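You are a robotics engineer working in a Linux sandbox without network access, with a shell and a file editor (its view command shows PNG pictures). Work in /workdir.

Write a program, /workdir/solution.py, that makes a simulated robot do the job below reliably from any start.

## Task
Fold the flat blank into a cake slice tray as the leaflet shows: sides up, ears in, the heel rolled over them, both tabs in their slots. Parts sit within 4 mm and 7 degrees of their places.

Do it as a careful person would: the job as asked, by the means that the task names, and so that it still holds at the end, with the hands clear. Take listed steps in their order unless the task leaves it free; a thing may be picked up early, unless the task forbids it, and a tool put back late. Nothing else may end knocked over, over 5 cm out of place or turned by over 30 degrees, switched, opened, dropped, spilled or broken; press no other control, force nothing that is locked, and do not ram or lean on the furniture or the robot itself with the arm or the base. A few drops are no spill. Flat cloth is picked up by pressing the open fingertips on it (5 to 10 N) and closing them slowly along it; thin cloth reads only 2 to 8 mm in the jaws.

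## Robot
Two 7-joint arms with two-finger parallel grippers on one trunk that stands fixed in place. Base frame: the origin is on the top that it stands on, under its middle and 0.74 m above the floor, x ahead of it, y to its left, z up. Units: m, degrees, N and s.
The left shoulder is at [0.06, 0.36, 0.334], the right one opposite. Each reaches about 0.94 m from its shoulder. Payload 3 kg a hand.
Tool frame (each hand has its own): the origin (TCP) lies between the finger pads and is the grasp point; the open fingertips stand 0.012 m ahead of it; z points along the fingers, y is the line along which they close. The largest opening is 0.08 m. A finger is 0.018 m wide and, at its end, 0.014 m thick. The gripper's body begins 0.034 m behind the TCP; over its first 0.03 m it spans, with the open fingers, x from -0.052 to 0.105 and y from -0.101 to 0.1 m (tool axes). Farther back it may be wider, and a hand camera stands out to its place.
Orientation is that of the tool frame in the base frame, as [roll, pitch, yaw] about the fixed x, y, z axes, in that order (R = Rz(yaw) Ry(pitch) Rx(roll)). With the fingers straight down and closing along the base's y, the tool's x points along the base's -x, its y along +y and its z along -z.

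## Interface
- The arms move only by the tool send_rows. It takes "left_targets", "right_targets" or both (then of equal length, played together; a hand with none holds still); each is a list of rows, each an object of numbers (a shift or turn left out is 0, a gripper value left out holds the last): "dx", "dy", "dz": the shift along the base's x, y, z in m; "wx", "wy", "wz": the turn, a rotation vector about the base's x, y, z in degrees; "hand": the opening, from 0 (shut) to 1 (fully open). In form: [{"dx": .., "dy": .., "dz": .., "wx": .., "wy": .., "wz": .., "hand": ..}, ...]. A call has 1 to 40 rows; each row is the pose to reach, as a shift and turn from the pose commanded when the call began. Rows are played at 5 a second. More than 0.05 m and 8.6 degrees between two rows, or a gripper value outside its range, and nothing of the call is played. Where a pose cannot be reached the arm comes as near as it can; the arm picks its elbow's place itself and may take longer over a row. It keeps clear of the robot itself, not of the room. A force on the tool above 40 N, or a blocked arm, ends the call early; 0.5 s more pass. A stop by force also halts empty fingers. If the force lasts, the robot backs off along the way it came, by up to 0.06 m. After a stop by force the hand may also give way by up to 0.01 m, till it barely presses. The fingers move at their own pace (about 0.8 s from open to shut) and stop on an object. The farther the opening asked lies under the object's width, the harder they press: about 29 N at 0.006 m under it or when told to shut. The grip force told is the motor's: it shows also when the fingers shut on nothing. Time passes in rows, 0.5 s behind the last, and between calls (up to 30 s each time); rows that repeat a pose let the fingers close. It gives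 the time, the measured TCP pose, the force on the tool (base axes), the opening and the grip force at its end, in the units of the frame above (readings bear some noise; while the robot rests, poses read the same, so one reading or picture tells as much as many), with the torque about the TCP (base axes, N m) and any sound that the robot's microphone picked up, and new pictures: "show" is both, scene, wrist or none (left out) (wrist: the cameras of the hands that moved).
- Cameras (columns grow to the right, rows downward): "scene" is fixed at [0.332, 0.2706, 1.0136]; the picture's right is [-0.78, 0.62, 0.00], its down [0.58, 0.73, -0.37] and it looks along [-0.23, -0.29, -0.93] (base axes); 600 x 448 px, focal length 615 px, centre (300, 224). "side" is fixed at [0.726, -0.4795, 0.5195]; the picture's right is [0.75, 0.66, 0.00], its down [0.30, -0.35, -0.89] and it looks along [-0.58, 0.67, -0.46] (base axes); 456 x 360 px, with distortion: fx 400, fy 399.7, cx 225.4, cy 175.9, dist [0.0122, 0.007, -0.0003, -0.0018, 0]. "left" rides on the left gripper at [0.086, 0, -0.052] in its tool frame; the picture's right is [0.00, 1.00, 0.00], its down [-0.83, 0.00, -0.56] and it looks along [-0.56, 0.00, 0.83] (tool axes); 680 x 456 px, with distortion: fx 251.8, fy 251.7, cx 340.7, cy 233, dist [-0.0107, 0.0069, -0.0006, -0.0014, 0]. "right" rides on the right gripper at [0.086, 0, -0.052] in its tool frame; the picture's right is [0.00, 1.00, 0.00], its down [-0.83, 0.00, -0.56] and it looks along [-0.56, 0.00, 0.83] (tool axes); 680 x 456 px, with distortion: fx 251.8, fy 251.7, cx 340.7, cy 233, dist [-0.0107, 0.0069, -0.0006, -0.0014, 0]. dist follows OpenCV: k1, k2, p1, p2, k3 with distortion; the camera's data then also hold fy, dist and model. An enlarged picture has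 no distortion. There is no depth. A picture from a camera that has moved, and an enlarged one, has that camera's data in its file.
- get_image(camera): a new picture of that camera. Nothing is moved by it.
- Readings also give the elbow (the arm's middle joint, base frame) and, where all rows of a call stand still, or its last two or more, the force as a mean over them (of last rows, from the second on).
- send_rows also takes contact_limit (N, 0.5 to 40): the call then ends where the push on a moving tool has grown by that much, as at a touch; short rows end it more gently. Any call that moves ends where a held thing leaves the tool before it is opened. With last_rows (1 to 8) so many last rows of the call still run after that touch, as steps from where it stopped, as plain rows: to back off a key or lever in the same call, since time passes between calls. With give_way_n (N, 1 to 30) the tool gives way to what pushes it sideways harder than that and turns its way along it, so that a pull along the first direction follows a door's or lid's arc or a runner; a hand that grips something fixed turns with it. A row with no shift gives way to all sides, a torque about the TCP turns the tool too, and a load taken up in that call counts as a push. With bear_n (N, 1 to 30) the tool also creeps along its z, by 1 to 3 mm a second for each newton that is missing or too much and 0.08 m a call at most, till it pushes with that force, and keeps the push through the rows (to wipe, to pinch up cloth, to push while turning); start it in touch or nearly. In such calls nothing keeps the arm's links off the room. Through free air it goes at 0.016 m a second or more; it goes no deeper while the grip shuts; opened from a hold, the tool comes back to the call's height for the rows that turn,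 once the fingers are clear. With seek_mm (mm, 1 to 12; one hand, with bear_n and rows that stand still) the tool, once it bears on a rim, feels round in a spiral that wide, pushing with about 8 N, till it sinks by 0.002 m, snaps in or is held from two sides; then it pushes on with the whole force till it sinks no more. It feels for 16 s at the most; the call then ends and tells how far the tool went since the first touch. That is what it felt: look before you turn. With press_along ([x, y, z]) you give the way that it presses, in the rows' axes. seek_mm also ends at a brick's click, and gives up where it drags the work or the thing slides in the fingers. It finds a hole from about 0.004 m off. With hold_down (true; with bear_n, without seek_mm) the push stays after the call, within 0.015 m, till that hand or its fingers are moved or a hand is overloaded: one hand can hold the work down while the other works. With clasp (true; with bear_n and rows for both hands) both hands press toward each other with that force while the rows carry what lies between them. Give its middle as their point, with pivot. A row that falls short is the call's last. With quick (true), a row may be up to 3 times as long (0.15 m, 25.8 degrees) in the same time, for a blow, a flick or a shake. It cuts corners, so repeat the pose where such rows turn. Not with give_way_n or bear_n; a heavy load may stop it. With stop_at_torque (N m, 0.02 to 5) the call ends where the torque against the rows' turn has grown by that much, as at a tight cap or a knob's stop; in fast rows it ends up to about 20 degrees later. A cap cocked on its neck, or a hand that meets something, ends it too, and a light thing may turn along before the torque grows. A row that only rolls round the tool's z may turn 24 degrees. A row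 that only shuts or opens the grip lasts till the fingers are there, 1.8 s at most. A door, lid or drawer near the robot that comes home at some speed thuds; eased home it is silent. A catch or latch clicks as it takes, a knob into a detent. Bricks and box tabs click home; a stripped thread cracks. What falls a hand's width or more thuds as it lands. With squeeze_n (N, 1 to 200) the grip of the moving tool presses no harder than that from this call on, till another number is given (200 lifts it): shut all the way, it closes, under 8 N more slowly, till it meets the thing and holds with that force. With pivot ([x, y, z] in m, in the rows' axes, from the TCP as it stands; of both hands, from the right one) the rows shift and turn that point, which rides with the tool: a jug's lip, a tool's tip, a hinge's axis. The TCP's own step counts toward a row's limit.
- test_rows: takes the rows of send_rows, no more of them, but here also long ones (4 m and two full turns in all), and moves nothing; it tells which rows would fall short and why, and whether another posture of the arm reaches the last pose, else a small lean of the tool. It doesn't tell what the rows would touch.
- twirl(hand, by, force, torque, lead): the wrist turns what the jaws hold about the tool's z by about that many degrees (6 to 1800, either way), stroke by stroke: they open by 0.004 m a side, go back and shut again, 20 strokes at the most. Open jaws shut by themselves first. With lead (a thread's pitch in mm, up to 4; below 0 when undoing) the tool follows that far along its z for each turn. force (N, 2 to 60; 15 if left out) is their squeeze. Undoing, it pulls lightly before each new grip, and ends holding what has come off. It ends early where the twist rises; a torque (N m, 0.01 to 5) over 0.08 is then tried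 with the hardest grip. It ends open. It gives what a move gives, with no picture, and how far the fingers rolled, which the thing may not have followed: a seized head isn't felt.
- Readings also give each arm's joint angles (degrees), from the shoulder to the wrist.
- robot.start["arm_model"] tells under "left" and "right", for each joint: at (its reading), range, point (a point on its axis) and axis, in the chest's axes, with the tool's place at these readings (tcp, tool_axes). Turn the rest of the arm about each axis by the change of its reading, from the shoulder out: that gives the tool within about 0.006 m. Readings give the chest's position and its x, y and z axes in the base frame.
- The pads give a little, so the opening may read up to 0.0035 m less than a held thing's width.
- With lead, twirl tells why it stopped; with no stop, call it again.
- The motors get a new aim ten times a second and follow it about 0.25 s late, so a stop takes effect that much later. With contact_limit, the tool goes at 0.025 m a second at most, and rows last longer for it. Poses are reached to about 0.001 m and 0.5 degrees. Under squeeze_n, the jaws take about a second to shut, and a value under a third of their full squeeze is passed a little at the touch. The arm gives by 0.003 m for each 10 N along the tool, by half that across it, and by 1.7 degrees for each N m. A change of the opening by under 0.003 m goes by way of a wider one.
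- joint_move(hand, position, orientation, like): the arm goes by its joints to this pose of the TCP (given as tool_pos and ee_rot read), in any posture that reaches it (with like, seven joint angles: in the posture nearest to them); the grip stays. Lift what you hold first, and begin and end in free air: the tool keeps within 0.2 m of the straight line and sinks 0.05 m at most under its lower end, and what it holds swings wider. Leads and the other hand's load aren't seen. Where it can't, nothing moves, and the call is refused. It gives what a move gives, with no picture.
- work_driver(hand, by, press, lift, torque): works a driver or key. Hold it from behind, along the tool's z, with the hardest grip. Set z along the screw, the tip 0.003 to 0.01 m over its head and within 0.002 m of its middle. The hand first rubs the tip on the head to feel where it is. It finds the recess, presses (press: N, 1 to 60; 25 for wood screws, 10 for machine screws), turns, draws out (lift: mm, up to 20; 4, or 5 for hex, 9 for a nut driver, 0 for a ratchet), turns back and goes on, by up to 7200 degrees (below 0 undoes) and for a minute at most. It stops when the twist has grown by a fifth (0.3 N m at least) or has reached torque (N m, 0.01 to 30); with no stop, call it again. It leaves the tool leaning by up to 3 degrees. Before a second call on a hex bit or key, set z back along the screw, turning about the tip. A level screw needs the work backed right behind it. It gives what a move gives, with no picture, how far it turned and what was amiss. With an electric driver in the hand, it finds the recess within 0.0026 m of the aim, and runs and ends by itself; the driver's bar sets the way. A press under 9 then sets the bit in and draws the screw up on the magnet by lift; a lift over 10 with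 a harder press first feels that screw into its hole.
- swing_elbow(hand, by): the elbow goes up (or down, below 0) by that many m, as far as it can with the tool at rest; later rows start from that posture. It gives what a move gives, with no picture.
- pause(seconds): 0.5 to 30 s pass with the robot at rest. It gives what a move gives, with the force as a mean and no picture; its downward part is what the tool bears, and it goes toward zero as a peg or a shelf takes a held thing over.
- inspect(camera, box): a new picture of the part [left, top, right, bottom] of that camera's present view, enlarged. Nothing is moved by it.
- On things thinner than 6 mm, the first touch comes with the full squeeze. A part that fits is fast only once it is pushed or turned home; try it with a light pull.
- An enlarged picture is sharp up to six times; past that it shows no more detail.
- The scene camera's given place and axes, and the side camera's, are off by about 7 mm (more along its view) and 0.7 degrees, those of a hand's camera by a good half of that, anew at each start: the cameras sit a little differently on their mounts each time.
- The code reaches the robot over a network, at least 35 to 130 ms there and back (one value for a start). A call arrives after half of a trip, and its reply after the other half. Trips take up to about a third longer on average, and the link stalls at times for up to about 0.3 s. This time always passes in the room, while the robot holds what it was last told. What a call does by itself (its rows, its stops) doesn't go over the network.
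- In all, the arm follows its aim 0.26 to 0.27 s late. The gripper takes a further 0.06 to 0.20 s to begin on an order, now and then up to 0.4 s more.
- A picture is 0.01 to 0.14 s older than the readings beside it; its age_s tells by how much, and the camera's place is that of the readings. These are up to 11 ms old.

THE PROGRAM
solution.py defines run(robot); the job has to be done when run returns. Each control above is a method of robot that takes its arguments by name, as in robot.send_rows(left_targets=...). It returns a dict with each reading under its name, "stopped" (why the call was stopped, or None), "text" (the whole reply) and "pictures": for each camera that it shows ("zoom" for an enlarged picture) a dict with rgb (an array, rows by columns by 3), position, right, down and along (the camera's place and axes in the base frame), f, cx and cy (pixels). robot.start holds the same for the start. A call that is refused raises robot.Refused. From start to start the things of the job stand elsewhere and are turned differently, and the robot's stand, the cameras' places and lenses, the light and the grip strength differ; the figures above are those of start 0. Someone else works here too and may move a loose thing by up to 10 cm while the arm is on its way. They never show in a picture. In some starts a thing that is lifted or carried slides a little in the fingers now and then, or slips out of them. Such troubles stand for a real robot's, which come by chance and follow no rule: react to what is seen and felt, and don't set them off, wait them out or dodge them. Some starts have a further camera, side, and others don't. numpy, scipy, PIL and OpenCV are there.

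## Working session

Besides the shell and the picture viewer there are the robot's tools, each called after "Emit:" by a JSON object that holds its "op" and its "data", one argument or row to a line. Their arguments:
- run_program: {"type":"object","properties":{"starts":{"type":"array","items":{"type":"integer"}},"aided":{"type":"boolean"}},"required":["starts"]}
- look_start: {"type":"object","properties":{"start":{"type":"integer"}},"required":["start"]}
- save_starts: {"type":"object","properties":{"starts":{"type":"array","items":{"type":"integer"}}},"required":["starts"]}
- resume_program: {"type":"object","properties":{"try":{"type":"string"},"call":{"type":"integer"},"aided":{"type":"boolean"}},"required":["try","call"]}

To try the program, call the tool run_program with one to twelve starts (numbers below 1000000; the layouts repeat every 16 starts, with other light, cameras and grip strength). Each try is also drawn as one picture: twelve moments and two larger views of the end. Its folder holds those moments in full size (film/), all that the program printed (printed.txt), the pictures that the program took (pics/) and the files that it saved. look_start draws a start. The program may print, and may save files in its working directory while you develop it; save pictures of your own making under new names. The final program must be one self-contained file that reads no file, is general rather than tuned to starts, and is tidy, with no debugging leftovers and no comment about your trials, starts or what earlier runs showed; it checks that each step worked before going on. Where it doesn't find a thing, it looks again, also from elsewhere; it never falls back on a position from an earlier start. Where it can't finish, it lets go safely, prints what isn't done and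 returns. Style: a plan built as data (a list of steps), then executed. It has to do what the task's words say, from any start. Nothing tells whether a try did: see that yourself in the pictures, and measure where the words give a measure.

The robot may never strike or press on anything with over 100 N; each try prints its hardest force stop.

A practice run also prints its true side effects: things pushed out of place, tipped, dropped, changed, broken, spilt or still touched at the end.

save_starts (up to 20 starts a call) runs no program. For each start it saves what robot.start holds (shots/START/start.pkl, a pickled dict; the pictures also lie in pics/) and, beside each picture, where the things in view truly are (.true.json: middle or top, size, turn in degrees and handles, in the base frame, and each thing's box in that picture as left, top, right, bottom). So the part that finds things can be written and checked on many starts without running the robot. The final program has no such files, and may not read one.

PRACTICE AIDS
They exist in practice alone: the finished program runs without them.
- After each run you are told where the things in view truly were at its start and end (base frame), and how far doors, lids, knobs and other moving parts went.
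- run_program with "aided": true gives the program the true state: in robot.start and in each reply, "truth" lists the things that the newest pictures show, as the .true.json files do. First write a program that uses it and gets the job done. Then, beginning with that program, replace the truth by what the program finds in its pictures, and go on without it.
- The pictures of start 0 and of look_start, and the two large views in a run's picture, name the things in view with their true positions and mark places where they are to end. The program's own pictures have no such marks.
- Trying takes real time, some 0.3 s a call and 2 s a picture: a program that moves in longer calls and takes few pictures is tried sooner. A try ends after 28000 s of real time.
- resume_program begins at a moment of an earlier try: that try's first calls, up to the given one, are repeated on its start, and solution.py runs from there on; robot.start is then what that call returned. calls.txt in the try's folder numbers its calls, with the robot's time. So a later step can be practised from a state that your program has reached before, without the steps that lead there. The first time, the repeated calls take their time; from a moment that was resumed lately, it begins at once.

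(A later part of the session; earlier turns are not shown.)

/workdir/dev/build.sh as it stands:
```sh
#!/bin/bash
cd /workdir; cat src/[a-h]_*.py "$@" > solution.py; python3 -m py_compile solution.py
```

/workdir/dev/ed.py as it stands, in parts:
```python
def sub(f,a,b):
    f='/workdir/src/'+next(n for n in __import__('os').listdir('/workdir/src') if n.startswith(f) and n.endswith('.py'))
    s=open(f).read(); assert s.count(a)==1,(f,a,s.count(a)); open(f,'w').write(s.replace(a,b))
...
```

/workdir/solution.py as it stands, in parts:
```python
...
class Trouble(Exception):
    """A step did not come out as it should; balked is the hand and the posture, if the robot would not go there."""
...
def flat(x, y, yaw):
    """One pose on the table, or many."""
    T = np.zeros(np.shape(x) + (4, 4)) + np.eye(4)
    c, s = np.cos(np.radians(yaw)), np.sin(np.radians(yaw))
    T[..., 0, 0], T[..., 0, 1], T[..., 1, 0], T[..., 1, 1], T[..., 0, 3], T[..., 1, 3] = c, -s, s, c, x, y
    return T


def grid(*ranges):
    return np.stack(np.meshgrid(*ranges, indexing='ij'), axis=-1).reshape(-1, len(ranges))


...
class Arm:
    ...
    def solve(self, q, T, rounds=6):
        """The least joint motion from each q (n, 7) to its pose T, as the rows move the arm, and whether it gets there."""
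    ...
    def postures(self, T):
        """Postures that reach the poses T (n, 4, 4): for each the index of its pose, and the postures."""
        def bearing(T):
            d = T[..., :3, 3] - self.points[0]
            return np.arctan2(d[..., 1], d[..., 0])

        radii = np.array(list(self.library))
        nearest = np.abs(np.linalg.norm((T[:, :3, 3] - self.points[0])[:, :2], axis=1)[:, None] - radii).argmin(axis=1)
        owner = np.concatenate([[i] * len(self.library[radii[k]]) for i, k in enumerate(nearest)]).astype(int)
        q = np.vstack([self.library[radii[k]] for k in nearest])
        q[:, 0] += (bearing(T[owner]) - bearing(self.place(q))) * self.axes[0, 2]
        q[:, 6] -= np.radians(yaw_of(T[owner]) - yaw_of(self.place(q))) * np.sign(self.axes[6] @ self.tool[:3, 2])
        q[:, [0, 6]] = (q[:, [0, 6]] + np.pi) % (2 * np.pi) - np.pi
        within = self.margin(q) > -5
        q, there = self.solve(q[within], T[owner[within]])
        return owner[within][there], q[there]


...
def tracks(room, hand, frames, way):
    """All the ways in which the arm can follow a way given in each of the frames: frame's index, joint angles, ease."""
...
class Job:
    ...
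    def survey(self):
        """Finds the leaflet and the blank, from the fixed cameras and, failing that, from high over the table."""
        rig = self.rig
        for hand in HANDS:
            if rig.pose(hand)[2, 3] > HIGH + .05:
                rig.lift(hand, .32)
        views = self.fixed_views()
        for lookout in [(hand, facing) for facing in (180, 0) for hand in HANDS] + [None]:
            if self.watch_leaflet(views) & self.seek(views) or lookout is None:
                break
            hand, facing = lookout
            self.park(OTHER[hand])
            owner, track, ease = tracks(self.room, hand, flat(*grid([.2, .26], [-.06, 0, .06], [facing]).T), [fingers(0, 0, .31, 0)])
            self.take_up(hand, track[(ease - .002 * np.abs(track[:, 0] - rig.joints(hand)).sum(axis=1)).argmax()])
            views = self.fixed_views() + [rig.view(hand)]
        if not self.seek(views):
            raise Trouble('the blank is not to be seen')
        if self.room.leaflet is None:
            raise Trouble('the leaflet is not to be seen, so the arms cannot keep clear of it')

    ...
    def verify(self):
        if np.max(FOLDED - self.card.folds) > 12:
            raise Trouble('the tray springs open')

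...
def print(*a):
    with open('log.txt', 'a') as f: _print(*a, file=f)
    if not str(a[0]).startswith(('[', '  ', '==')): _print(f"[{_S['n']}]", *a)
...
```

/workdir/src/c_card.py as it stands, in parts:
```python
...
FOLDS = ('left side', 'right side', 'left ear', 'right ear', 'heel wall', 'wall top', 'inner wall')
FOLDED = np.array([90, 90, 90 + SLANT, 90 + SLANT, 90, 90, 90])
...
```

```bash
cd /workdir && cat src/c_card.py src/e_hands.py; cat src/d_vision.py
```

```text
# ---------------------------------------------------------------- the card

LENGTH, HALF, WALL, THICK = .175, .056, .06, .002
SLANT = np.degrees(np.arctan2(HALF, LENGTH))
FLAP = .124                                         # from the heel crease to the ends of the tabs
FOLDS = ('left side', 'right side', 'left ear', 'right ear', 'heel wall', 'wall top', 'inner wall')
FOLDED = np.array([90, 90, 90 + SLANT, 90 + SLANT, 90, 90, 90])


def side_frame(k):
    """At the heel's left (k = 1) or right corner: x along the side's crease to the tip, k times y outward."""
    return flat(0, k * HALF, -k * SLANT)


def cut_panels():
    """The panels of the flat blank: outline, the panel it hangs on, and its crease (a point, an axis)."""
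    def outline(points, T=np.eye(4), k=1):
        return moved(T, np.c_[points, np.full(len(points), THICK / 2)] * [1, k, 1])

    def mirrored(*points):
        return outline(list(points) + [(u, -v) for u, v in points[::-1]])

    side = [(.002, 0), (.1837, 0), (.1835, .062), (.002, .0612)]
    ear = [(.002, .0032), (.002, .0597), (-.0274, .0577), (-.0452, .0477), (-.0452, .0032)]
    corner = {k: moved(side_frame(k), np.array([[.002, k * .0012, 0]]))[0, :2] for k in (1, -1)}
    panels = [(outline([(0, HALF), (LENGTH, 0), (0, -HALF)]), None, None, None)]
    panels += [(outline(side, side_frame(k), k), 0, corner[k], k * side_frame(k)[:3, 0]) for k in (1, -1)]
    panels += [(outline(ear, side_frame(k), k), i, corner[k], side_frame(k)[:3, 1]) for i, k in ((1, 1), (2, -1))]
    panels += [(mirrored((0, .0572), (-.0605, .0572)), 0, [0, 0], Y),
               (mirrored((-.0605, .053), (-.065, .053)), 5, [-WALL, 0], Y),
               (mirrored((-.065, .0527), (-FLAP, .0342)), 6, [-.065, 0], Y)]
    return panels


def rim(outline, spacing):
    """Points round a flat convex outline, and at each the direction that points out of it."""
    points, outward = [], []
    for a, b in zip(outline, np.roll(outline, -1, axis=0)):
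        n = int(np.linalg.norm(b - a) / spacing)
        out = unit(np.cross(b - a, np.cross(b - a, outline.mean(axis=0) - a)))
        points += [a + (b - a) * (i + .5) / n for i in range(n)]
        outward += [out] * n
    return np.reshape(points, (-1, 3)), np.reshape(outward, (-1, 3))


PANELS = cut_panels()
FACES = np.outer([.5, -.5], THICK * Z)


class Card:
    """The card's place (x, y, yaw) and the angles of its folds."""

    def __init__(self, place, folds=(0,) * 7):
        self.state = np.r_[place, folds].astype(float)

    @property
    def frame(self):
        return flat(*self.state[:3])

    @property
    def folds(self):
        return self.state[3:]

    def put(self, T):
        self.state[:3] = T[0, 3], T[1, 3], yaw_of(T)

    def panels(self, T=None):
        """The pose of each panel."""
        poses = [self.frame if T is None else T]
        for (_, parent, point, axis), angle in zip(PANELS[1:], self.folds):
            poses.append(poses[parent] @ about(np.r_[point, THICK / 2], axis, angle))
        return np.array(poses)

    def rims(self, spacing):
        """Points round the panels, but not on flat creases, and their outward directions, in the blank's frame."""
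        parts = [(T, *rim(panel[0], spacing)) for T, panel in zip(self.panels(np.eye(4)), PANELS)]
        P, out = np.vstack([moved(T, P) for T, P, _ in parts]), np.vstack([N @ T[:3, :3].T for T, _, N in parts])
        between = P[None] - P[:, None]
        facing = (out @ out.T < -.9) & (np.abs((between * out[:, None]).sum(-1)) < .012)
        free = ~(facing & (np.linalg.norm(between, axis=-1) < spacing)).any(axis=1)
        return P[free], out[free]

    def dots(self):
        """The card's rims and corners as small spheres, in the blank's frame; what stands up is given more room."""
        P = np.vstack([self.rims(.03)[0]] + [moved(T, panel[0]) for T, panel in zip(self.panels(np.eye(4))[1:], PANELS[1:])])
        return np.c_[P, np.minimum(P[:, 2], .04) / 5]



# ---------------------------------------------------------------- where the hands go, in the blank's frame

TIP, FINGER, OPEN = .0122, .014, .08                # fingertips ahead of the TCP, a finger's thickness, widest gap
LOW, HOVER, HIGH = .035, .09, .14                   # heights of the fingertips: over the flat card, the walls, a raised flap


def fingers(u, v, z, facing, lean=0):
    """The hand with the middle of its fingertips at (u, v, z), its camera toward facing, leaning back from +u."""
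    R = rot(Y, -lean) @ rot(Z, facing) @ rot(X, 180)
    return pose(np.array([u, v, z]) - TIP * R[:, 2], R)


def knuckle(facing, u, z, gap=0, lean=0, v=0):
    """The hand, closing along u, with the outer edge of its front fingertip at (u, v, z)."""
    return fingers(*([u, v, z] - rot(Y, -lean) @ X * (gap / 2 + FINGER)), facing, lean)


def raised(T, z=HOVER):
    return shifted(T, (z + TIP - T[2, 3]) * Z)


def side_crease(k):
    """On a side's crease near the tip, x pointing across it to the floor of the tray."""
    return side_frame(k) @ flat(np.hypot(LENGTH, HALF) - .02, 0, -90 * k)


def hold_pose(k, facing, u, lean):
    """Open fingers on the floor and the heel wall, out of the way of side k and leaning away from it."""
    return pose([u, -k * .018, THICK + .009 * np.sin(np.radians(lean))], rot(X, k * lean)) @ fingers(0, 0, 0, facing, -.5)


def ear_sweep(k, facing, angles):
    """Poses in which the front finger of the open hand has turned the ear by these angles."""
    poses = []
    for t in np.radians(180 - SLANT + np.asarray(angles)):
        along, ahead = np.array([np.cos(t), np.sin(t)]), np.array([-np.sin(t), np.cos(t)])
        u, v = [0, HALF] + .03 * along - (np.abs(ahead) @ [.006, .008] + .002) * ahead
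        poses.append(fingers(u - (OPEN + FINGER) / 2, k * v, .042, facing))
    return poses


def heel_pinch(facing, lean, u=.0015):
    """The fingers astride the rolled heel, leaning about their pads."""
    return about(np.array([u, 0, .046]), Y, -lean) @ fingers(u, 0, .0335, facing)


class Way:
    """Poses that a hand goes through, from a hover on; which way it faces; and what counts against choosing it.

    Where it takes hold of the card, swing is how far it may turn the card before it looks again.
    """

    def __init__(self, poses, facing=0, flaw=0, swing=180):
        self.poses, self.facing, self.flaw, self.swing = poses, facing, flaw, swing


def drag_ways(spot, facings, flaw, swing):
    """Open fingers that stand on their edges on a flat panel; on the floor of the tray they would slip."""
    poses = [spot @ flat(0, 0, facing) @ fingers(.009 * np.sign(lean), 0, THICK + .0023, 0, lean) for facing in facings for lean in (10, -10)]
    return [Way([raised(T, .06), T], flaw=flaw, swing=swing) for T in poses]


TIP_GRIP = fingers(.165, 0, .0195, 0)
TIP_ENTRY = fingers(.2, 0, .0195, 0)
TIP_WAY = Way([raised(TIP_ENTRY), TIP_ENTRY, TIP_GRIP])
RESTING = .0153                                     # the fingertips are lower than this when the hand lies on the upright sides
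ON_CREASE = drag_ways(pose(-.011 * X), (0, 180), 0, 90)
ON_FLAP = drag_ways(pose(-.051 * X), (0, 180), .25, 45) + drag_ways(pose(-.059 * X), (90, -90), .4, 35)
ON_SIDE = {k: drag_ways(side_frame(k) @ pose([.09, k * .022, 0]), (90, -90), .4, 35) for k in (1, -1)}
TAB = .012                                          # a finger here meets one of the tabs

# Ways of the heel hand's knuckle: u, z, gap, lean, v.
RAISE_HEEL = [(-.13, .007, 0, 0, TAB), (-.122, .008, 0, 0, TAB), (-.114, .02, 0, 0, TAB), (-.104, .034, 0, 0, TAB),
              (-.092, .044, 0, 0, TAB), (-.078, .048, 0, 0, .008), (-.066, .051, 0, 0, .004), (-.056, .0625, 0, 0, 0),
              (-.042, .073, 0, 0, 0), (-.022, .081, .02, 4, 0), (0, .084, .05, 11, 0), (.022, .081, .07, 19, 0),
              (.034, .077, .07, 24, 0)]
ROLL_HEEL = [RAISE_HEEL[-1], (.038, .0747, .05, 24, 0), (.043, .069, .039, 21, 0), (.044, .058, .034, 15, 0),
             (.04, .046, .029, 10, 0), (.034, .036, .023, 5, 0), (.028, .031, .016, 0, 0)]


def behind_heel(angle, below=.012, off=0, gap=OPEN):
    """The knuckle of a hand whose rear fingertip lies behind the top of the heel wall, so far below it and off it."""
    u, _, z = rot(Y, angle) @ X * -WALL + rot(Y, -24) @ [gap + FINGER - .002 - off, 0, -below]
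    return u, max(z, .047), gap, 24, 0


def catch_heel(angle):
    """Takes a curled flap between the open fingers; the rear one raises the heel wall from that angle."""
    return [behind_heel(angle, -.05, .009), behind_heel(angle, off=.008), *(behind_heel(a) for a in np.linspace(angle, 65, 5))]


ROLL_CURLED = [behind_heel(65), behind_heel(76, .01), behind_heel(87, .007), behind_heel(87, .007, gap=.045), *ROLL_HEEL[2:]]


def side_ways(k):
    """The ways that the tip hand and the heel hand may take while side k is creased, and the handles that are left then."""
    lifting = [side_crease(k) @ knuckle(90 * k, u, z) for u, z in ((-.065, HOVER), (-.065, 0), (.025, .04), (-.04, .08))]
    holds = [(hold_pose(k, facing, u, lean), facing, flaw) for facing in (90, -90)
             for u, lean, flaw in ((-.01, 0, 0), (-.025, 0, .002), (-.01, 14, .002))]
    holding = [Way([raised(T, z), T], facing, flaw + .004 * (z == LOW)) for T, facing, flaw in holds for z in (HOVER, LOW)]
    return [Way(lifting)], holding, ON_FLAP + (ON_SIDE[-1] if k == 1 else [TIP_WAY])


def ears_way(facing):
    left, right = (ear_sweep(k, facing, (-15, 50, 110, 166)) for k in (1, -1))
    return Way([fingers(-.06, 0, HOVER, facing), raised(left[0], .08), *left, *right[::-1], raised(right[0], .08)], facing)


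def heel_way(facing):
    points = (-.136, .06), (-.136, 0), RAISE_HEEL[6], RAISE_HEEL[-1], ROLL_HEEL[3]
    return Way([fingers(-.08, 0, HIGH, facing), *(knuckle(facing, *point) for point in points), heel_pinch(facing, -3)], facing)


SIDE_WAYS = {k: side_ways(k) for k in (1, -1)}
EARS_WAYS, HEEL_WAYS = (([TIP_WAY], [way(facing) for facing in (90, -90)], []) for way in (ears_way, heel_way))

# ---------------------------------------------------------------- seeing

def green_level(hue):
    """The hue of the green top under this camera's colour cast: the highest common one, if it stands out from the greys."""
    counts, bins = np.histogram(hue, np.arange(-.5, .7, .005))
    common = bins[find_peaks(gaussian_filter1d(counts / hue.size, 2), prominence=.001)[0]]
    return np.median(hue[hue > common[-1] - .055]) if np.ptp(common) > .08 else common[-1] + .125


class View:
    """A picture, with a map of where it shows the green top; mount is the error of its camera's given place."""

    def __init__(self, picture, mount):
        self.picture, self.mount = picture, mount
        self.camera = pose(picture['position'], np.array([picture[k] for k in ('right', 'down', 'along')]).T)
        self.rgb = np.asarray(picture['rgb'], np.float32)
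        r, g, _ = cv2.split(cv2.GaussianBlur(self.rgb, (0, 0), 1))
        hue = (g - r) / (g + r + 20)
        self.green = np.clip((hue - green_level(hue)) / .07 + 1.45, 0, 1).astype(np.float32)

    def adrift(self):
        """The same view with a mount of its own, which a fit may change."""
        view = copy.copy(self)
        view.mount = self.mount.copy()
        return view

    def project(self, P, mount=None):
        """Pixels of the points P; far outside the picture for points that it can't show."""
        mount, p = self.mount if mount is None else mount, self.picture
        C = self.camera @ pose(mount[:3], Rotation.from_rotvec(mount[3:], degrees=True).as_matrix())
        d = (P - C[:3, 3]) @ C[:3, :3]
        x, y = (d[..., i] / np.maximum(d[..., 2], 1e-4) for i in (0, 1))
        k1, k2, p1, p2, k3 = p['dist'] if p.get('dist') is not None else np.zeros(5)
        r, a, b = np.minimum(x * x + y * y, 3.5), np.clip(x, -2, 2), np.clip(y, -2, 2)
        x, y = x * k + 2 * p1 * a * b + p2 * (r + 2 * a * a), y * k + p1 * (r + 2 * b * b) + 2 * p2 * a * b
        return np.stack([p['cx'] - .5 + p['f'] * x, p['cy'] - .5 + (p.get('fy') or p['f']) * y], axis=-1)

    def shows(self, px, border=0):
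        return ((px > border) & (px < np.array(self.green.shape[::-1]) - 1 - border)).all(axis=-1)

    def green_at(self, P):
        """1 where the points P lie on green, 0 where on something else, NaN outside the picture."""
        px = self.project(P)
        shown = self.shows(px)
        i = np.where(shown[..., None], px + .5, 0).astype(int)
        return np.where(shown, self.green[i[..., 1], i[..., 0]], np.nan)

    def cover(self, card):
        """What the card covers of this picture, at four times its size."""
        mask = np.zeros(np.multiply(self.green.shape, 4), np.uint8)
        for T, (outline, *_) in zip(card.panels(), PANELS):
            corners = self.project(moved(T, np.vstack([np.r_[outline, rim(outline, .02)[0]] + f for f in FACES])))
            corners = corners[np.abs(corners).max(axis=1) < 6000]
            if len(corners):
                cv2.fillConvexPoly(mask, cv2.convexHull(np.int32(corners * 4 + 2)), 1)
        return mask

    def silhouette(self, card):
        """Points of the card that lie on its outline in this picture: panel, place in the flat blank, outward normal."""
        mask, found = self.cover(card), []
        for i, (T, (outline, *_)) in enumerate(zip(card.panels(), PANELS)):
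            P, out = rim(outline, .004)
            for f in FACES:
                px = self.project(moved(T, P + f))
                along = self.project(moved(T, P + f + 1e-4 * np.cross(out, Z))) - px
                normal = along[:, ::-1] * [1, -1] / (np.linalg.norm(along, axis=1, keepdims=True) + 1e-9)
                found += [np.c_[np.full(len(P), i), P + f, px, sign * normal] for sign in (1, -1)]
        found = np.vstack(found)
        found = found[self.shows(found[:, 4:6], 8)]
        for step, covered in ((.6, 0), (2.5, 0), (5, 0), (-1, 1)):
            i = np.int32((found[:, 4:6] + step * found[:, 6:]) * 4 + 2)
            found = found[mask[i[:, 1], i[:, 0]] == covered]
        return found[:, 0].astype(int), found[:, 1:4], found[:, 6:]

    def edges(self, px, normal, reach):
        """From each pixel along its normal, the nearest step from something else out to green: how far, or NaN."""
        def sample(image, offsets):
            at = (px[:, None] + offsets[..., None] * normal[:, None]).astype(np.float32)
            return cv2.remap(image, at[..., 0], at[..., 1], cv2.INTER_LINEAR, borderMode=cv2.BORDER_REPLICATE)

        steps = np.arange(-reach - 2, reach + 2.1, .5)
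        g = sample(self.green, steps)
        rising = (g[:, 4:-5] < .5) & (g[:, 5:-4] >= .5) & (g[:, :-9] < .3) & (g[:, 9:] > .7)
        rough = steps[4:-5][np.where(rising, np.abs(steps[4:-5]), np.inf).argmin(axis=1)] + .25
        colour = sample(self.rgb, rough[:, None] + np.arange(-2.5, 2.6, .5))
        change = colour[:, -1] - colour[:, 0]
        share = ((colour - colour[:, :1]) @ change[..., None])[..., 0] / ((change ** 2).sum(-1)[:, None] + 1e-6)
        fine = rough + 2.75 - .5 * np.clip(share, 0, 1).sum(axis=1)
        return np.where(rising.any(axis=1), np.where(np.abs(fine - rough) < 1.2, fine, rough), np.nan)


def search(views, rims, places, width):
    """Of the places (x, y, yaw), where a thing with these rims best shows against the green: place and score."""
    P, out = rims

    def scores(places, width):
        c, s = np.cos(np.radians(places[:, 2:])), np.sin(np.radians(places[:, 2:]))
        sides = [np.stack(np.broadcast_arrays(places[:, :1] + c * Q[:, 0] - s * Q[:, 1],
                                              places[:, 1:2] + s * Q[:, 0] + c * Q[:, 1], Q[:, 2]), axis=-1)
                 for Q in (P - width * out, P + width * out)]
        inside, outside = (np.array([view.green_at(Q) for view in views]) for Q in sides)
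        return np.nan_to_num(outside * (1 - inside)).max(axis=0).mean(axis=1) - np.nan_to_num(inside).max(axis=0).mean(axis=1)

    rough = np.concatenate([scores(part, width) for part in np.array_split(places, len(places) // 3000 + 1)])
    near = grid(np.linspace(-1, 1, 7) * width, np.linspace(-1, 1, 7) * width, np.linspace(-4, 4, 7))
    places = (places[np.argsort(-rough)[:30], None] + near).reshape(-1, 3)
    fine = (scores(places, width) + scores(places, width / 2) + scores(places, width / 4) / 2) / 2.5
    return places[fine.argmax()], fine.max()


def fit(views, card, doubt, mounts, play, reaches=(14, 7, 3, 2)):
    """Fits the card's state and the listed mounts to the outlines in the views; doubt and play: how far they may be off.

    Gives the card, what doubt is left, and the outline that agrees: its length in m and the patches of picture that it crosses.
    """
    guess, scale = np.r_[(card.state, *mounts)], np.r_[doubt, np.tile(np.repeat(play, 3), len(mounts))]
    x = np.zeros(len(guess))

    def unpack(x):
        state = guess + x * scale
        return Card(state[:3], state[3:10]), {id(m): part for m, part in zip(mounts, state[10:].reshape(-1, 6))}

    def pixels(view, poses, fitted, panel, P):
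        return view.project(moved(poses[panel], P[:, None])[:, 0], fitted.get(id(view.mount)))

    def misses(x):
        card, fitted = unpack(x)
        poses = card.panels()
        return np.concatenate([((pixels(view, poses, fitted, panel, P) - aim) * normal).sum(axis=1)
                               for view, panel, P, normal, aim in matches])

    for reach in reaches:
        card, matches = unpack(x)[0], []
        for view in views:
            panel, P, normal = view.silhouette(card)
            if len(P):
                px = pixels(view, card.panels(), {}, panel, P)
                off = view.edges(px, normal, reach)
                matches.append((view, *(a[~np.isnan(off)] for a in (panel, P, normal, px + off[:, None] * normal))))
        if not matches:
            return card, np.array(doubt), 0, 0
        for _ in range(4):
            miss = misses(x)
            J = np.column_stack([(misses(x + step) - miss) / 1e-3 for step in 1e-3 * np.eye(len(x))])
            weight = .3 / (1 + (miss / (reach / 3)) ** 2)
            stiffness = J.T @ (weight[:, None] * J) + np.eye(len(x))
            x = x - np.linalg.solve(stiffness, J.T @ (weight * miss) + x)
        for mount in mounts:
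            mount[:] = unpack(x)[1][id(mount)]
    patches = np.vstack([np.c_[np.full(len(match[4]), i), match[4] // 12] for i, match in enumerate(matches)])[np.abs(misses(x)) < 1.5]
    left = np.sqrt(np.diag(np.linalg.inv(stiffness))) * scale
    return unpack(x)[0], left[:10], .004 * len(patches), len(np.unique(patches, axis=0))


def stray(views, card):
    """The share of a band just inside the card's outline where the views show green instead."""
    green = []
    for view in views:
        depth = cv2.distanceTransform(view.cover(card)[2::4, 2::4].copy(), cv2.DIST_L2, 3)
        inset = max(3.5, .003 * view.picture['f'] / view.camera[2, 3])
        green += list(view.green[(depth > inset) & (depth < 2 * inset)] > .85)
    return np.mean(green) if green else 1


def find_card(views, card, nearby=False):
    """Searches each view for the card, folded as it is believed to be, nearby or anywhere: the best place and its score."""
    P, out = card.rims(.03)
    middle = P.mean(axis=0) * [1, 1, 0]
    places = grid(np.arange(-.08, .45, .014), np.arange(-.35, .35, .014), np.arange(0, 360, 6))
    if nearby:
        near = np.linspace(-.06, .06, 13)
        places = grid(near, near, np.arange(-28, 29, 4)) + np.r_[moved(card.frame, middle[None])[0, :2], card.state[2]]
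    place, score = max((search([view], (P - middle, out), places, .012) for view in views), key=lambda found: found[1])
    T = flat(*place) @ pose(-middle)
    return np.array([T[0, 3], T[1, 3], place[2]]), score


def find_leaflet(views):
    """The pose of the middle of the leaflet's front edge, x pointing behind it, and how well it shows."""
    half, _, _, lean = Room.LEAFLET
    up = np.array([np.sin(lean), 0, np.cos(lean)])
    P = np.array([y * Y for y in np.linspace(.02 - half, half - .02, 16)] +
                 [k * half * Y + h * up for k in (1, -1) for h in np.linspace(.02, .06, 8)])
    out = np.array([-X] * 16 + [Y] * 8 + [-Y] * 8)
    places = np.r_[grid(np.arange(.2, .6, .016), np.arange(-.35, .35, .016), np.arange(-32, 33, 4)),
                   grid(np.arange(-.3, -.03, .016), np.arange(-.35, .35, .016), np.arange(148, 213, 4))]
    place, score = search(views, (P, out), places, .016)
    return flat(*place), score
```

```bash
cd /workdir && ls runs | grep 083 ; cat dev/dbg.py | head -80; grep -n -i -B6 -A3 "does not get" runs/083_start219/log.txt | cut -c1-220 | head -90
```

```text
083_start219
083_start220
083_start221
083_start222
083_start223
083_start226
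083_start227
083_start228
083_start229
083_start233
083_start234
083_start242


# ---- dev
import time as _t
np.set_printoptions(precision=3, suppress=True, linewidth=200)
_S = dict(n=0, truth={}, t0=_t.time(), job=None, verbose=1)
_print = print
def print(*a):
    with open('log.txt', 'a') as f: _print(*a, file=f)
    if not str(a[0]).startswith(('[', '  ', '==')): _print(f"[{_S['n']}]", *a)
_call = Rig.call
def _short(n): return ''.join(w[0] for w in n[17:].split()).upper()
def _dcall(self, control, **a):
    try: r = _call(self, control, **a)
    except Trouble as t:
        print('REFUSED', t, {h: np.degrees(self.joints(h)).round().astype(int).tolist() for h in HANDS}, a.get('hand'), np.round(a.get('like', 0)).tolist(), np.round(a.get('position', 0), 3)); raise
    _S['n'] += 1
    for t in r.get('truth') or []:
        o = _S['truth'].get(t['name'])
        if t['name'] == 'leaflet' and abs(t['centre'][1]) > .5: continue
        if o and t['name'] == 'leaflet' and (o['centre'] != t['centre'] or o['yaw'] != t['yaw']): print(f"[{_S['n']}] LEAFLET MOVED", o['centre'], t['centre'], t['yaw'])
        _S['truth'][t['name']] = t
    if control == 'get_image' and _S.get('ang') and _true(): print('   true', np.nan_to_num(_true()[1], nan=-99).round(1))
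    hand = a.get('hand') or next((h for h in HANDS if h + '_targets' in a), None)
    if hand and (_S['verbose'] or r['stopped']):
        B = _S['job'].card.frame; M = np.linalg.inv(B) @ self.pose(hand); p = (M[:3, 3] + TIP * M[:3, 2]) * 1000; F = B[:3, :3].T @ self.force(hand)
        s = f"  [{_S['n']}] {control[:4]} {hand[0]} n{len(a.get(hand + '_targets', []))}{' bear' if 'bear_n' in a else ''} p {p[0]:.1f} {p[1]:.1f} {p[2]:.1f} F {F[0]:.1f} {F[1]:.1f} {F[2]:.1f} g {self.gap(hand) * 1000:.1f}/{self.now[hand + '_grip_force']:.0f}"
        if control == 'joint_move': s += f" q {np.degrees(self.joints(hand)).round().astype(int).tolist()} dq {np.abs(np.degrees(self.joints(hand)) - a['like']).max():.0f}"
        extra = [l for l in r['text'].split('\n') if l.strip() and not l.startswith(('left_', 'right_', 'time', 'chest', 'right joints', 'left joints', 'head pan', 'stops so far', 'stopped in'))]
        print(s + (f" STOP {r['stopped']}" if r['stopped'] else '') + (f' TEXT {extra}' if extra else ''))
    return r
Rig.call = _dcall
def _true():
    T = _S['truth']; t = T.get('cake slice blank')
    if not t: return None
    B = flat(*t['centre'][:2], t['yaw'] + 90) @ pose([-.0875, 0, 0])
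    return B, np.array([T.get('cake slice blank ' + f, {}).get('now', np.nan) for f in FOLDS]), t['tilt']
_fit = fit
def fit(views, card, doubt, *a, **k):
    c, left, ag, cells = _fit(views, card, doubt, *a, **k); tr = _true()
    s = f"[{_S['n']}] fit {c.state[0]:.4f} {c.state[1]:.4f} {c.state[2]:.1f} moved {(np.linalg.inv(card.frame) @ c.frame)[:2, 3] * 1000} {c.state[2] - card.state[2]:.1f} folds {c.folds.round().astype(int)} agree {ag:.2f} {cells} stray {stray(views, c):.2f} doubt {left[0] * 1000:.1f} {left[1] * 1000:.1f} {left[2]:.1f}"
    if tr:
        E = np.linalg.inv(tr[0] @ pose([.0875, 0, 0])) @ c.frame @ pose([.0875, 0, 0]); s += f" | err {E[0, 3] * 1000:.1f} {E[1, 3] * 1000:.1f} {yaw_of(E):.1f} true {np.nan_to_num(tr[1], nan=-99).round().astype(int)}" + (f' tilt {tr[2]}' if tr[2] else '')
    print(s.replace('  ', ' ').replace('  ', ' '))
    if len(a) > 2: print('   mounts', {n: (m * [1000, 1000, 1000, 1, 1, 1]).round(2).tolist() for n, m in _S['job'].rig.mounts.items()})
    return c, left, ag, cells
_WAYS = {'L': SIDE_WAYS[1], 'R': SIDE_WAYS[-1], 'ears': EARS_WAYS, 'heel': HEEL_WAYS}
def _wn(ways): return next(k for k, w in _WAYS.items() if w is ways)
_best = best_setup
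def best_setup(room, card, ways, following, frames, *a):
    s = _best(room, card, ways, following, frames, *a)
    print(f"[{_S['n']}] setup {_wn(ways)} of {len(frames)}:", s and f"ease {s.ease * 1000:.0f} merit {s.merit * 1000:.0f} {s.frame[:2, 3]} {yaw_of(s.frame):.0f} tip {s.tip} {s.facing} way {ways[1].index(s.way)} " + str([np.degrees(q).round().astype(int).tolist() for q in s.postures.values()]), f"t {_t.time() - _S['t0']:.0f}")
    return s
_leaf = find_leaflet
def find_leaflet(views):
    T, s = _leaf(views); print(f"[{_S['n']}] leaflet {T[:2, 3]} {yaw_of(T):.0f} score {s:.2f}"); return T, s
_fc = find_card
def find_card(views, card, *a):
    p, s = _fc(views, card, *a); print(f"[{_S['n']}] find_card {p} score {s:.2f}"); return p, s
_leg = Job.leg
def _dleg(self, frames, ways):
    r = _leg(self, frames, ways)
    if not r: print("  no leg"); return r
    print(f"[{_S['n']}] leg {r[0]} way {ways.index(r[1])}/{len(ways)} steps {len(r[3])}/{len(frames)} to {r[3][-1][:2, 3]} {yaw_of(r[3][-1]):.0f} q {np.degrees(r[2][0]).round().astype(int).tolist()}"); return r
Job.leg = _dleg
_sc = Job.scout
def _dsc(self):
    r = _sc(self); print(f"[{_S['n']}] scout {self.room.sides}"); return r
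Job.scout = _dsc
_init = Job.__init__
def _dinit(self, robot):
    _S['job'] = self; _init(self, robot)
Job.__init__ = _dinit
_rec = Job.recover
def _drec(self, t):
    try: return _rec(self, t)
    except Trouble: raise
    except Exception:
        import traceback; print('CRASH', traceback.format_exc()); raise
Job.recover = _drec
199-  [172] join r n0 p 200.5 -0.2 90.0 F -0.3 0.2 0.1 g 80.0/0 q [-24, 0, 72, 162, -1, 18, -71] dq 45
200-  [173] join r n0 p 200.5 -0.2 90.0 F -0.2 -0.3 -0.1 g 80.0/0 q [-24, 0, 72, 162, -1, 18, -71] dq 23
201-  [174] join r n0 p 200.5 -0.2 90.0 F -0.4 -0.6 0.2 g 80.0/0 q [-24, 0, 72, 162, -1, 18, -71] dq 45
202-  [175] join r n0 p 200.5 -0.2 90.0 F 0.7 -0.0 -0.5 g 80.0/0 q [-24, 0, 72, 162, -1, 18, -71] dq 15
203-  [176] join r n0 p 200.5 -0.2 90.0 F -0.5 0.1 -0.2 g 80.0/0 q [-24, 0, 72, 162, -1, 18, -71] dq 30
204-  [177] join r n0 p 200.5 -0.2 90.0 F 0.4 0.2 -0.3 g 80.0/0 q [-24, 0, 72, 162, -1, 18, -71] dq 45
205:turn the left ear in: the right arm does not get to its posture
206-[179] fit 0.2026 0.0925 -61.3 moved [-5.874 2.032] -1.5 folds [57 58 0 0 0 0 0] agree 1.39 94 stray 0.00 doubt 0.5 0.6 0.1 | err -0.9 -2.3 -0.3 true [58 58 0 0 0 0 0]
207-[179] fit 0.2027 0.0924 -61.3 moved [-5.731 2.168] -1.4 folds [58 58 0 0 0 0 0] agree 1.37 95 stray 0.00 doubt 0.5 0.6 0.1 | err -0.8 -2.1 -0.3 true [58 58 0 0 0 0 0]
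208-[179] fit 0.2026 0.0925 -61.3 moved [-5.911 2.066] -1.4 folds [57 58 0 0 0 0 0] agree 1.38 95 stray 0.00 doubt 0.5 0.6 0.1 | err -1.0 -2.2 -0.3 true [58 58 0 0 0 0 0]
--
222-  [188] join r n0 p 200.9 0.6 89.7 F 0.0 -0.8 -0.6 g 80.0/0 q [-24, 0, 73, 162, -1, 17, -69] dq 40
223-  [189] join r n0 p 200.9 0.6 89.7 F 0.3 0.1 -0.4 g 80.0/0 q [-24, 0, 73, 162, -1, 17, -69] dq 20
224-  [190] join r n0 p 200.8 0.6 89.6 F 0.5 0.1 0.1 g 80.0/0 q [-24, 0, 73, 162, -1, 17, -69] dq 40
225-  [191] join r n0 p 200.9 0.6 89.6 F 0.6 0.4 -0.4 g 80.0/0 q [-24, 0, 73, 162, -1, 18, -69] dq 16
226-  [192] join r n0 p 200.9 0.6 89.6 F 0.3 0.3 0.1 g 80.0/0 q [-24, 0, 73, 162, -1, 18, -69] dq 32
227-  [193] join r n0 p 200.9 0.6 89.6 F -0.0 -0.7 0.3 g 80.0/0 q [-24, 0, 73, 162, -2, 17, -69] dq 48
228:turn the left ear in: the right arm does not get to its posture
229-[195] fit 0.2029 0.0925 -61.3 moved [0.19 0.282] -0.0 folds [58 58 0 0 0 0 0] agree 1.38 93 stray 0.00 doubt 0.5 0.6 0.1 | err -0.8 -2.0 -0.3 true [58 58 0 0 0 0 0]
230-[195] fit 0.2028 0.0925 -61.3 moved [0.149 0.222] -0.0 folds [58 58 0 0 0 0 0] agree 1.38 93 stray 0.00 doubt 0.5 0.6 0.1 | err -0.8 -2.1 -0.3 true [58 58 0 0 0 0 0]
231-[195] fit 0.2027 0.0926 -61.4 moved [-0.066 0.148] -0.0 folds [57 58 0 0 0 0 0] agree 1.38 92 stray 0.00 doubt 0.5 0.6 0.1 | err -1.0 -2.2 -0.4 true [58 58 0 0 0 0 0]
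```

```bash
cd /workdir && for s in 221 222 229 233; do echo "== $s"; grep -n -B12 "LEAFLET MOVED" runs/083_start$s/log.txt | cut -c1-230 | awk '!/ fit /||!s[$1]++' | head -40; grep -n "leaflet \[" runs/083_start$s/log.txt; done
```

```text
== 221
161-  [138] join l n0 p 96.6 268.5 310.1 F 0.2 0.6 0.1 g 80.1/0 q [52, -8, -17, 139, -95, 18, -11] dq 0
162-  [139] join l n0 p 107.5 201.8 461.8 F 0.5 0.1 0.1 g 80.1/0 q [39, -26, 11, 135, -44, 52, -5] dq 1
163-  [140] join l n0 p -192.3 219.4 493.5 F -0.5 0.9 0.5 g 80.1/0 q [16, -25, 2, 130, -46, 59, -1] dq 1
164-  [141] join l n0 p -180.9 53.7 458.0 F 0.5 -0.4 -0.3 g 80.1/0 q [0, -40, 0, 135, 0, 85, 0] dq 0
165-[142] fit 0.2911 0.2075 -110.2 moved [-0.381 3.107] -0.3 folds [59 57 0 0 0 0 0] agree 0.88 70 stray 0.00 doubt 0.3 0.4 0.1 | err 1.2 1.4 -0.2 true [59 57 0 0 0 0 0]
166-  [143] send r n6 p 200.2 0.2 21.0 F 0.6 0.4 -0.2 g 79.8/0
167-  [144] send r n5 p 164.8 -0.4 18.9 F 0.5 0.4 -0.5 g 79.8/0
168-  [145] send r n5 p 164.7 -0.3 18.9 F -0.6 -0.4 -0.5 g 16.0/10
169-  [146] send r n24 p 129.6 86.0 19.5 F 0.4 0.1 -0.5 g 15.9/9
170-[146] setup ears of 1: None t 1014
171-[146] leg right way 2/9 steps 10/16 to [0.21  0.163] -5 q [39, 38, 36, 119, -29, 27, -36]
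172-  [147] send r n5 p 164.9 0.2 19.1 F 0.5 -0.4 -0.4 g 80.0/0
173:[148] LEAFLET MOVED [0.484, -0.117, 0.133] [0.49, -0.121, 0.133] -90.0
4:[4] leaflet [ 0.403 -0.099] 1 score 0.85
24:[24] leaflet [ 0.392 -0.121] 0 score 0.93
26:[26] leaflet [ 0.392 -0.131] 1 score 0.69
96:[85] leaflet [ 0.392 -0.131] 1 score 0.69
154:[135] leaflet [ 0.387 -0.115] -1 score 0.62
249:[214] leaflet [ 0.397 -0.126] 0 score 0.54
== 222
113-  [102] send r n3 p -9.3 17.5 3.6 F -0.3 0.4 0.8 g 80.0/0
114-  [103] send r n1 p -9.4 17.8 2.1 F -1.2 -0.8 4.1 g 79.9/0
115-  [104] send r n1 p -9.4 17.8 2.0 F -1.2 -0.6 12.9 g 79.9/0
116-  [105] send r n1 p -9.4 17.8 1.9 F -0.9 -0.7 23.5 g 79.9/0
117-  [106] send l n1 p 180.3 -81.4 89.8 F 0.0 -0.6 0.3 g 0.0/34
118-[108] fit 0.2559 -0.2648 120.7 moved [-0.368 1.525] -0.0 folds [58 0 0 0 0 0 0] agree 1.14 135 stray 0.00 doubt 0.3 0.3 0.1 | err -1.4 0.6 -0.3 true [58 0 0 0 0 0 0]
119-  [109] send l n1 p 180.9 -82.4 75.9 F 0.4 1.1 0.2 g 0.0/34
120-  [110] send l n3 p 178.4 -81.6 5.7 F -0.0 0.1 0.1 g 0.0/34
121-  [111] send l n2 p 179.1 -81.0 3.9 F 0.9 1.0 0.2 g 0.0/34
122-  [112] send l n1 p 180.2 -80.4 2.0 F -0.1 -0.4 -0.4 g 0.0/34
123-  [113] send l n1 p 180.2 -80.2 1.0 F -0.2 -0.2 -0.2 g 0.0/34
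124-  [114] send l n6 bear p 179.4 -77.2 1.2 F 2.8 -3.7 1.7 g 0.0/34
125:[115] LEAFLET MOVED [0.409, 0.026, 0.133] [0.41, 0.027, 0.133] -81.0
4:[4] leaflet [0.328 0.002] 8 score 0.71
24:[24] leaflet [0.317 0.007] 11 score 0.91
26:[26] leaflet [0.317 0.007] 8 score 0.73
107:[96] leaflet [0.317 0.013] 8 score 0.72
163:[143] leaflet [0.317 0.013] 9 score 0.73
283:[246] leaflet [0.317 0.013] 9 score 0.73
== 229
173-  [150] join l n0 p 58.8 313.1 479.9 F -0.1 -1.1 -0.2 g 79.7/0 q [41, -16, 1, 130, -70, 25, -34] dq 1
174-  [151] join l n0 p 52.4 299.8 502.5 F 1.2 -0.5 0.7 g 79.7/0 q [42, -20, 2, 131, -66, 30, -35] dq 1
175-  [152] join l n0 p -100.9 189.8 546.9 F -1.3 -0.4 -0.2 g 79.7/0 q [20, -33, 12, 134, -52, 50, -37] dq 0
176-  [153] join l n0 p -171.4 -12.0 458.0 F 0.9 -0.3 -0.5 g 79.7/0 q [0, -40, 0, 135, 0, 85, 0] dq 0
177-[154] fit 0.3018 0.2177 -129.9 moved [0.829 2.896] -0.2 folds [58 58 0 0 0 0 0] agree 0.85 71 stray 0.00 doubt 0.3 0.3 0.1 | err 0.8 2.9 0.1 true [58 59 0 0 0 0 0]
178-  [155] send r n6 p 199.1 -1.8 21.2 F 0.4 -0.2 0.0 g 79.9/0
179-  [156] send r n5 p 165.8 1.1 19.6 F -0.6 -0.8 0.2 g 79.9/0
180-  [157] send r n5 p 165.7 1.0 19.6 F -0.1 0.9 0.3 g 16.1/11
181-  [158] send r n16 p 72.2 59.4 19.5 F 1.0 -0.3 0.3 g 16.1/11
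182-[158] setup ears of 1: None t 882
183-[158] leg right way 2/9 steps 10/16 to [0.279 0.281] -45 q [43, 58, 36, 83, -39, 42, 0]
184-  [159] send r n5 p 165.9 1.4 19.2 F -0.0 -0.6 0.4 g 80.1/0
185:[160] LEAFLET MOVED [0.41, -0.126, 0.133] [0.411, -0.128, 0.133] -103.0
4:[4] leaflet [ 0.307 -0.105] -13 score 0.98
23:[23] leaflet [ 0.317 -0.105] -13 score 0.96
25:[25] leaflet [ 0.317 -0.105] -13 score 0.80
124:[110] leaflet [ 0.312 -0.105] -13 score 0.75
165:[146] leaflet [ 0.312 -0.105] -13 score 0.90
293:[255] leaflet [0.339 0.013] -13 score 0.58
320:[278] leaflet [ 0.317 -0.105] -12 score 0.62
== 233
155-  [134] join r n0 p -24.7 -23.5 73.8 F -0.7 -0.8 -0.1 g 79.7/0 q [69, 8, -54, 159, -154, -14, -4] dq 1
156-  [135] join r n0 p -35.2 -61.3 80.2 F -0.3 0.2 0.1 g 79.7/0 q [60, 7, -54, 158, -142, -14, -1] dq 1
157-  [136] join r n0 p 112.0 -265.8 250.6 F 0.4 0.3 -0.4 g 79.7/0 q [48, -7, -27, 146, -94, -1, 1] dq 2
158-  [137] join r n0 p 173.9 -352.7 392.3 F -1.5 -0.2 0.0 g 79.7/0 q [53, -8, -21, 132, -60, 14, 5] dq 0
159-  [138] join r n0 p 253.4 -345.4 507.8 F -0.5 0.6 -0.2 g 79.7/0 q [55, -9, -12, 118, -23, 28, 7] dq 1
160-  [139] join r n0 p 195.1 -356.6 517.0 F 0.7 -0.7 -0.1 g 79.7/0 q [45, -11, -7, 118, -16, 32, 5] dq 1
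161-  [140] join r n0 p -109.4 -223.1 477.9 F 0.0 0.6 -0.5 g 79.7/0 q [1, -33, 4, 131, 2, 70, -2] dq 0
162-  [141] join r n0 p -139.0 -134.2 458.0 F -0.7 0.2 0.4 g 79.7/0 q [0, -40, 0, 135, 0, 85, 0] dq 0
163-[142] fit 0.2461 -0.2488 100.2 moved [-2.043 -2.024] 0.1 folds [58 57 0 0 0 0 0] agree 0.66 54 stray 0.00 doubt 0.3 0.4 0.1 | err -0.7 -0.4 0.2 true [58 58 0 0 0 0 0]
164-  [143] send l n6 p 200.3 0.8 18.7 F 0.5 -0.5 -0.8 g 79.9/0
165-  [144] send l n5 p 165.8 -0.6 20.0 F 0.0 -0.5 0.4 g 79.9/0
166-  [145] send l n5 p 165.2 -1.0 20.2 F -0.1 0.3 0.2 g 17.3/11
167:[146] LEAFLET MOVED [0.492, -0.094, 0.133] [0.494, -0.094, 0.133] -97.0
4:[4] leaflet [ 0.397 -0.078] -8 score 0.89
26:[26] leaflet [ 0.403 -0.078] -8 score 0.84
28:[28] leaflet [ 0.403 -0.067] -7 score 0.51
91:[82] leaflet [ 0.392 -0.158] -7 score 0.48
149:[132] leaflet [ 0.403 -0.067] -4 score 0.57
223:[194] leaflet [ 0.408 -0.062] -5 score 0.55
```

```bash
cd /workdir && cat dev/ed.py && python3 - <<'E'
import sys; sys.path.insert(0,'dev')
from ed import *
sub('b', """        q, there = self.solve(q[within], T[owner[within]])
        return""", """        q, there = self.solve(q[within], T[owner[within]])
        there &= np.abs(q[:, 1]) > .04              # with the upper arm upright, two joints would share one axis
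        return""")
E
dev/build.sh && python3 - <<'E'
import ast,re,collections
src=open('/workdir/solution.py').read()
t=ast.parse(src)
cnt=collections.Counter(re.findall(r'[A-Za-z_][A-Za-z_0-9]*',src))
names=set()
for n in ast.walk(t):
    if isinstance(n,(ast.FunctionDef,ast.ClassDef)): names.add(n.name)
    if isinstance(n,ast.Name) and isinstance(n.ctx,ast.Store): names.add(n.id)
    if isinstance(n,ast.Attribute) and isinstance(n.ctx,ast.Store): names.add(n.attr)
    if isinstance(n,ast.alias): names.add(n.asname or n.name)
    if isinstance(n,ast.arg): names.add(n.arg)
print([n for n in names if cnt[n]<2])
# unused locals/args per function
for f in ast.walk(t):
    if isinstance(f,ast.FunctionDef):
        loads={n.id for n in ast.walk(f) if isinstance(n,ast.Name) and isinstance(n.ctx,ast.Load)}
        st={n.id for n in ast.walk(f) if isinstance(n,ast.Name) and isinstance(n.ctx,ast.Store)}|{a.arg for a in f.args.args}
        u=st-loads-{'_','self'}
        if u: print(f.name,u)
print(max(len(l) for l in src.split('\n')), sum(len(l)>130 for l in src.split('\n')))
print(re.findall(r'\n\n\n\n+.*',src))
E
```

```text
def sub(f,a,b):
    f='/workdir/src/'+next(n for n in __import__('os').listdir('/workdir/src') if n.startswith(f) and n.endswith('.py'))
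    s=open(f).read(); assert s.count(a)==1,(f,a,s.count(a)); open(f,'w').write(s.replace(a,b))
def cut(f,a,b,new):
    f='/workdir/src/'+next(n for n in __import__('os').listdir('/workdir/src') if n.startswith(f) and n.endswith('.py'))
    s=open(f).read(); i=s.index(a); j=s.index(b,i+1) if b else len(s); open(f,'w').write(s[:i]+new+s[j:])
['run', 'FOLDS']
survey {'owner'}
143 15
["\n\n\n\n# ---------------------------------------------------------------- where the hands go, in the blank's frame"]
```

```bash
cd /workdir && python3 - <<'E'
import sys; sys.path.insert(0,'dev')
from ed import *
sub('h', """        if np.max(FOLDED - self.card.folds) > 12:
            raise Trouble('the tray springs open')""", """        sprung = [name for name, short in zip(FOLDS, FOLDED - self.card.folds) if short > 12]
        if sprung:
            raise Trouble('sprung open: ' + ', '.join(sprung))""")
sub('h', "            owner, track, ease = tracks(self.room, hand, flat(*grid([.2, .26]", "            _, track, ease = tracks(self.room, hand, flat(*grid([.2, .26]")
s=open('src/c_card.py').read().rstrip('\n')+'\n\n'; open('src/c_card.py','w').write(s)
E
dev/build.sh; awk 'length>130{print FILENAME": "FNR": "length": "$0}' src/*.py; grep -n -B3 "^# -----" solution.py | cut -c1-100
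```

```text
src/b_arm.py: 178: 137:         """Distances from the spheres of that whole arm, of either hand (True) or of the card to the leaflet, each wall and the robot."""
src/b_arm.py: 180: 136:         walls = [(gap - r).min(-1) for gap in (x - self.REAR, max(self.FRONT, self.table[1]) - x, self.sides[0] - y, self.sides[1] + y)]
src/d_vision.py: 152: 135:     patches = np.vstack([np.c_[np.full(len(match[4]), i), match[4] // 12] for i, match in enumerate(matches)])[np.abs(misses(x)) < 1.5]
src/e_hands.py: 61: 142:     poses = [spot @ flat(0, 0, facing) @ fingers(.009 * np.sign(lean), 0, THICK + .0023, 0, lean) for facing in facings for lean in (10, -10)]
src/f_plan.py: 91: 133:         return ways[2] and not any((tracks(room, hand, frame[None], way.poses)[2] > .003).any() for way in ways[2] for hand in HANDS)
src/f_plan.py: 192: 138:             kept.append(next((j for j in range(len(way) - 1, kept[-1] + 1, -1) if free(line(way[kept[-1]], way[j])).all()), kept[-1] + 1))
src/f_plan.py: 197: 135:     if not seed and np.abs(goal - start).max() < .8 and (gaps(line(start, goal)) > np.minimum(at_ends.min(axis=0), .015) - .002).all():
src/g_rig.py: 27: 131:         return pose(self.now[hand + '_tool_pos'], Rotation.from_euler('xyz', self.now[hand + '_ee_rot'], degrees=True).as_matrix())
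src/g_rig.py: 48: 137:                 rows.append({name: float(x) for name, x in zip(('dx', 'dy', 'dz', 'wx', 'wy', 'wz', 'hand'), values) if not np.isnan(x)})
src/h_job.py: 110: 133:         return any(self.measure([view], find_card([view], self.card, nearby)[0], True) for nearby in (True, False) for view in views)
src/h_job.py: 130: 132:         """Notes where the leaflet stands; once that is known, only a clearer sight of it counts, nearby but at least so far off."""
src/h_job.py: 260: 131:         """The hand and the handle that best take the card on along the frames: hand, way, track and the frames passed, or None."""
src/h_job.py: 346: 136:             return best_setup(self.room, self.card, ways, following, self.card.frame[None], np.zeros(1), self.postures(), self.gripping)
src/h_job.py: 434: 143:         way = np.r_[edge - np.c_[np.full(8, .001), np.linspace(min(.013, edge[0, 1] - .003), .008, 8)], [[0, .047], [.012, .045], [.02, .042]]]
38-    """A move could not be begun."""
39-
40-
41:# ---------------------------------------------------------------- poses
--
103-    return way
104-
105-
106:# ---------------------------------------------------------------- the arms and the room
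--
294-    def clear(self, S, hand=None):
295-        return np.min(self.gaps(S, hand), axis=0)
296-
297:# ---------------------------------------------------------------- the card
--
382-        return np.c_[P, np.minimum(P[:, 2], .04) / 5]
383-
384-
385:# ---------------------------------------------------------------- seeing
--
574-
575-
576-
577:# ---------------------------------------------------------------- where the hands go, in the bl
--
690-SIDE_WAYS = {k: side_ways(k) for k in (1, -1)}
691-EARS_WAYS, HEEL_WAYS = (([TIP_WAY], [way(facing) for facing in (90, -90)], []) for way in (ears_
692-
693:# ---------------------------------------------------------------- planning
--
904-            return min(found, key=lambda way: np.abs(np.diff(way, axis=0)).sum())
905-    raise NoWay(f'the {hand} arm has no free way', (hand, goal))
906-
907:# ---------------------------------------------------------------- the robot
--
1064-                continue
1065-        raise NoWay(f'the {hand} arm does not get to its posture', (hand, goal))
1066-
1067:# ---------------------------------------------------------------- the job
```

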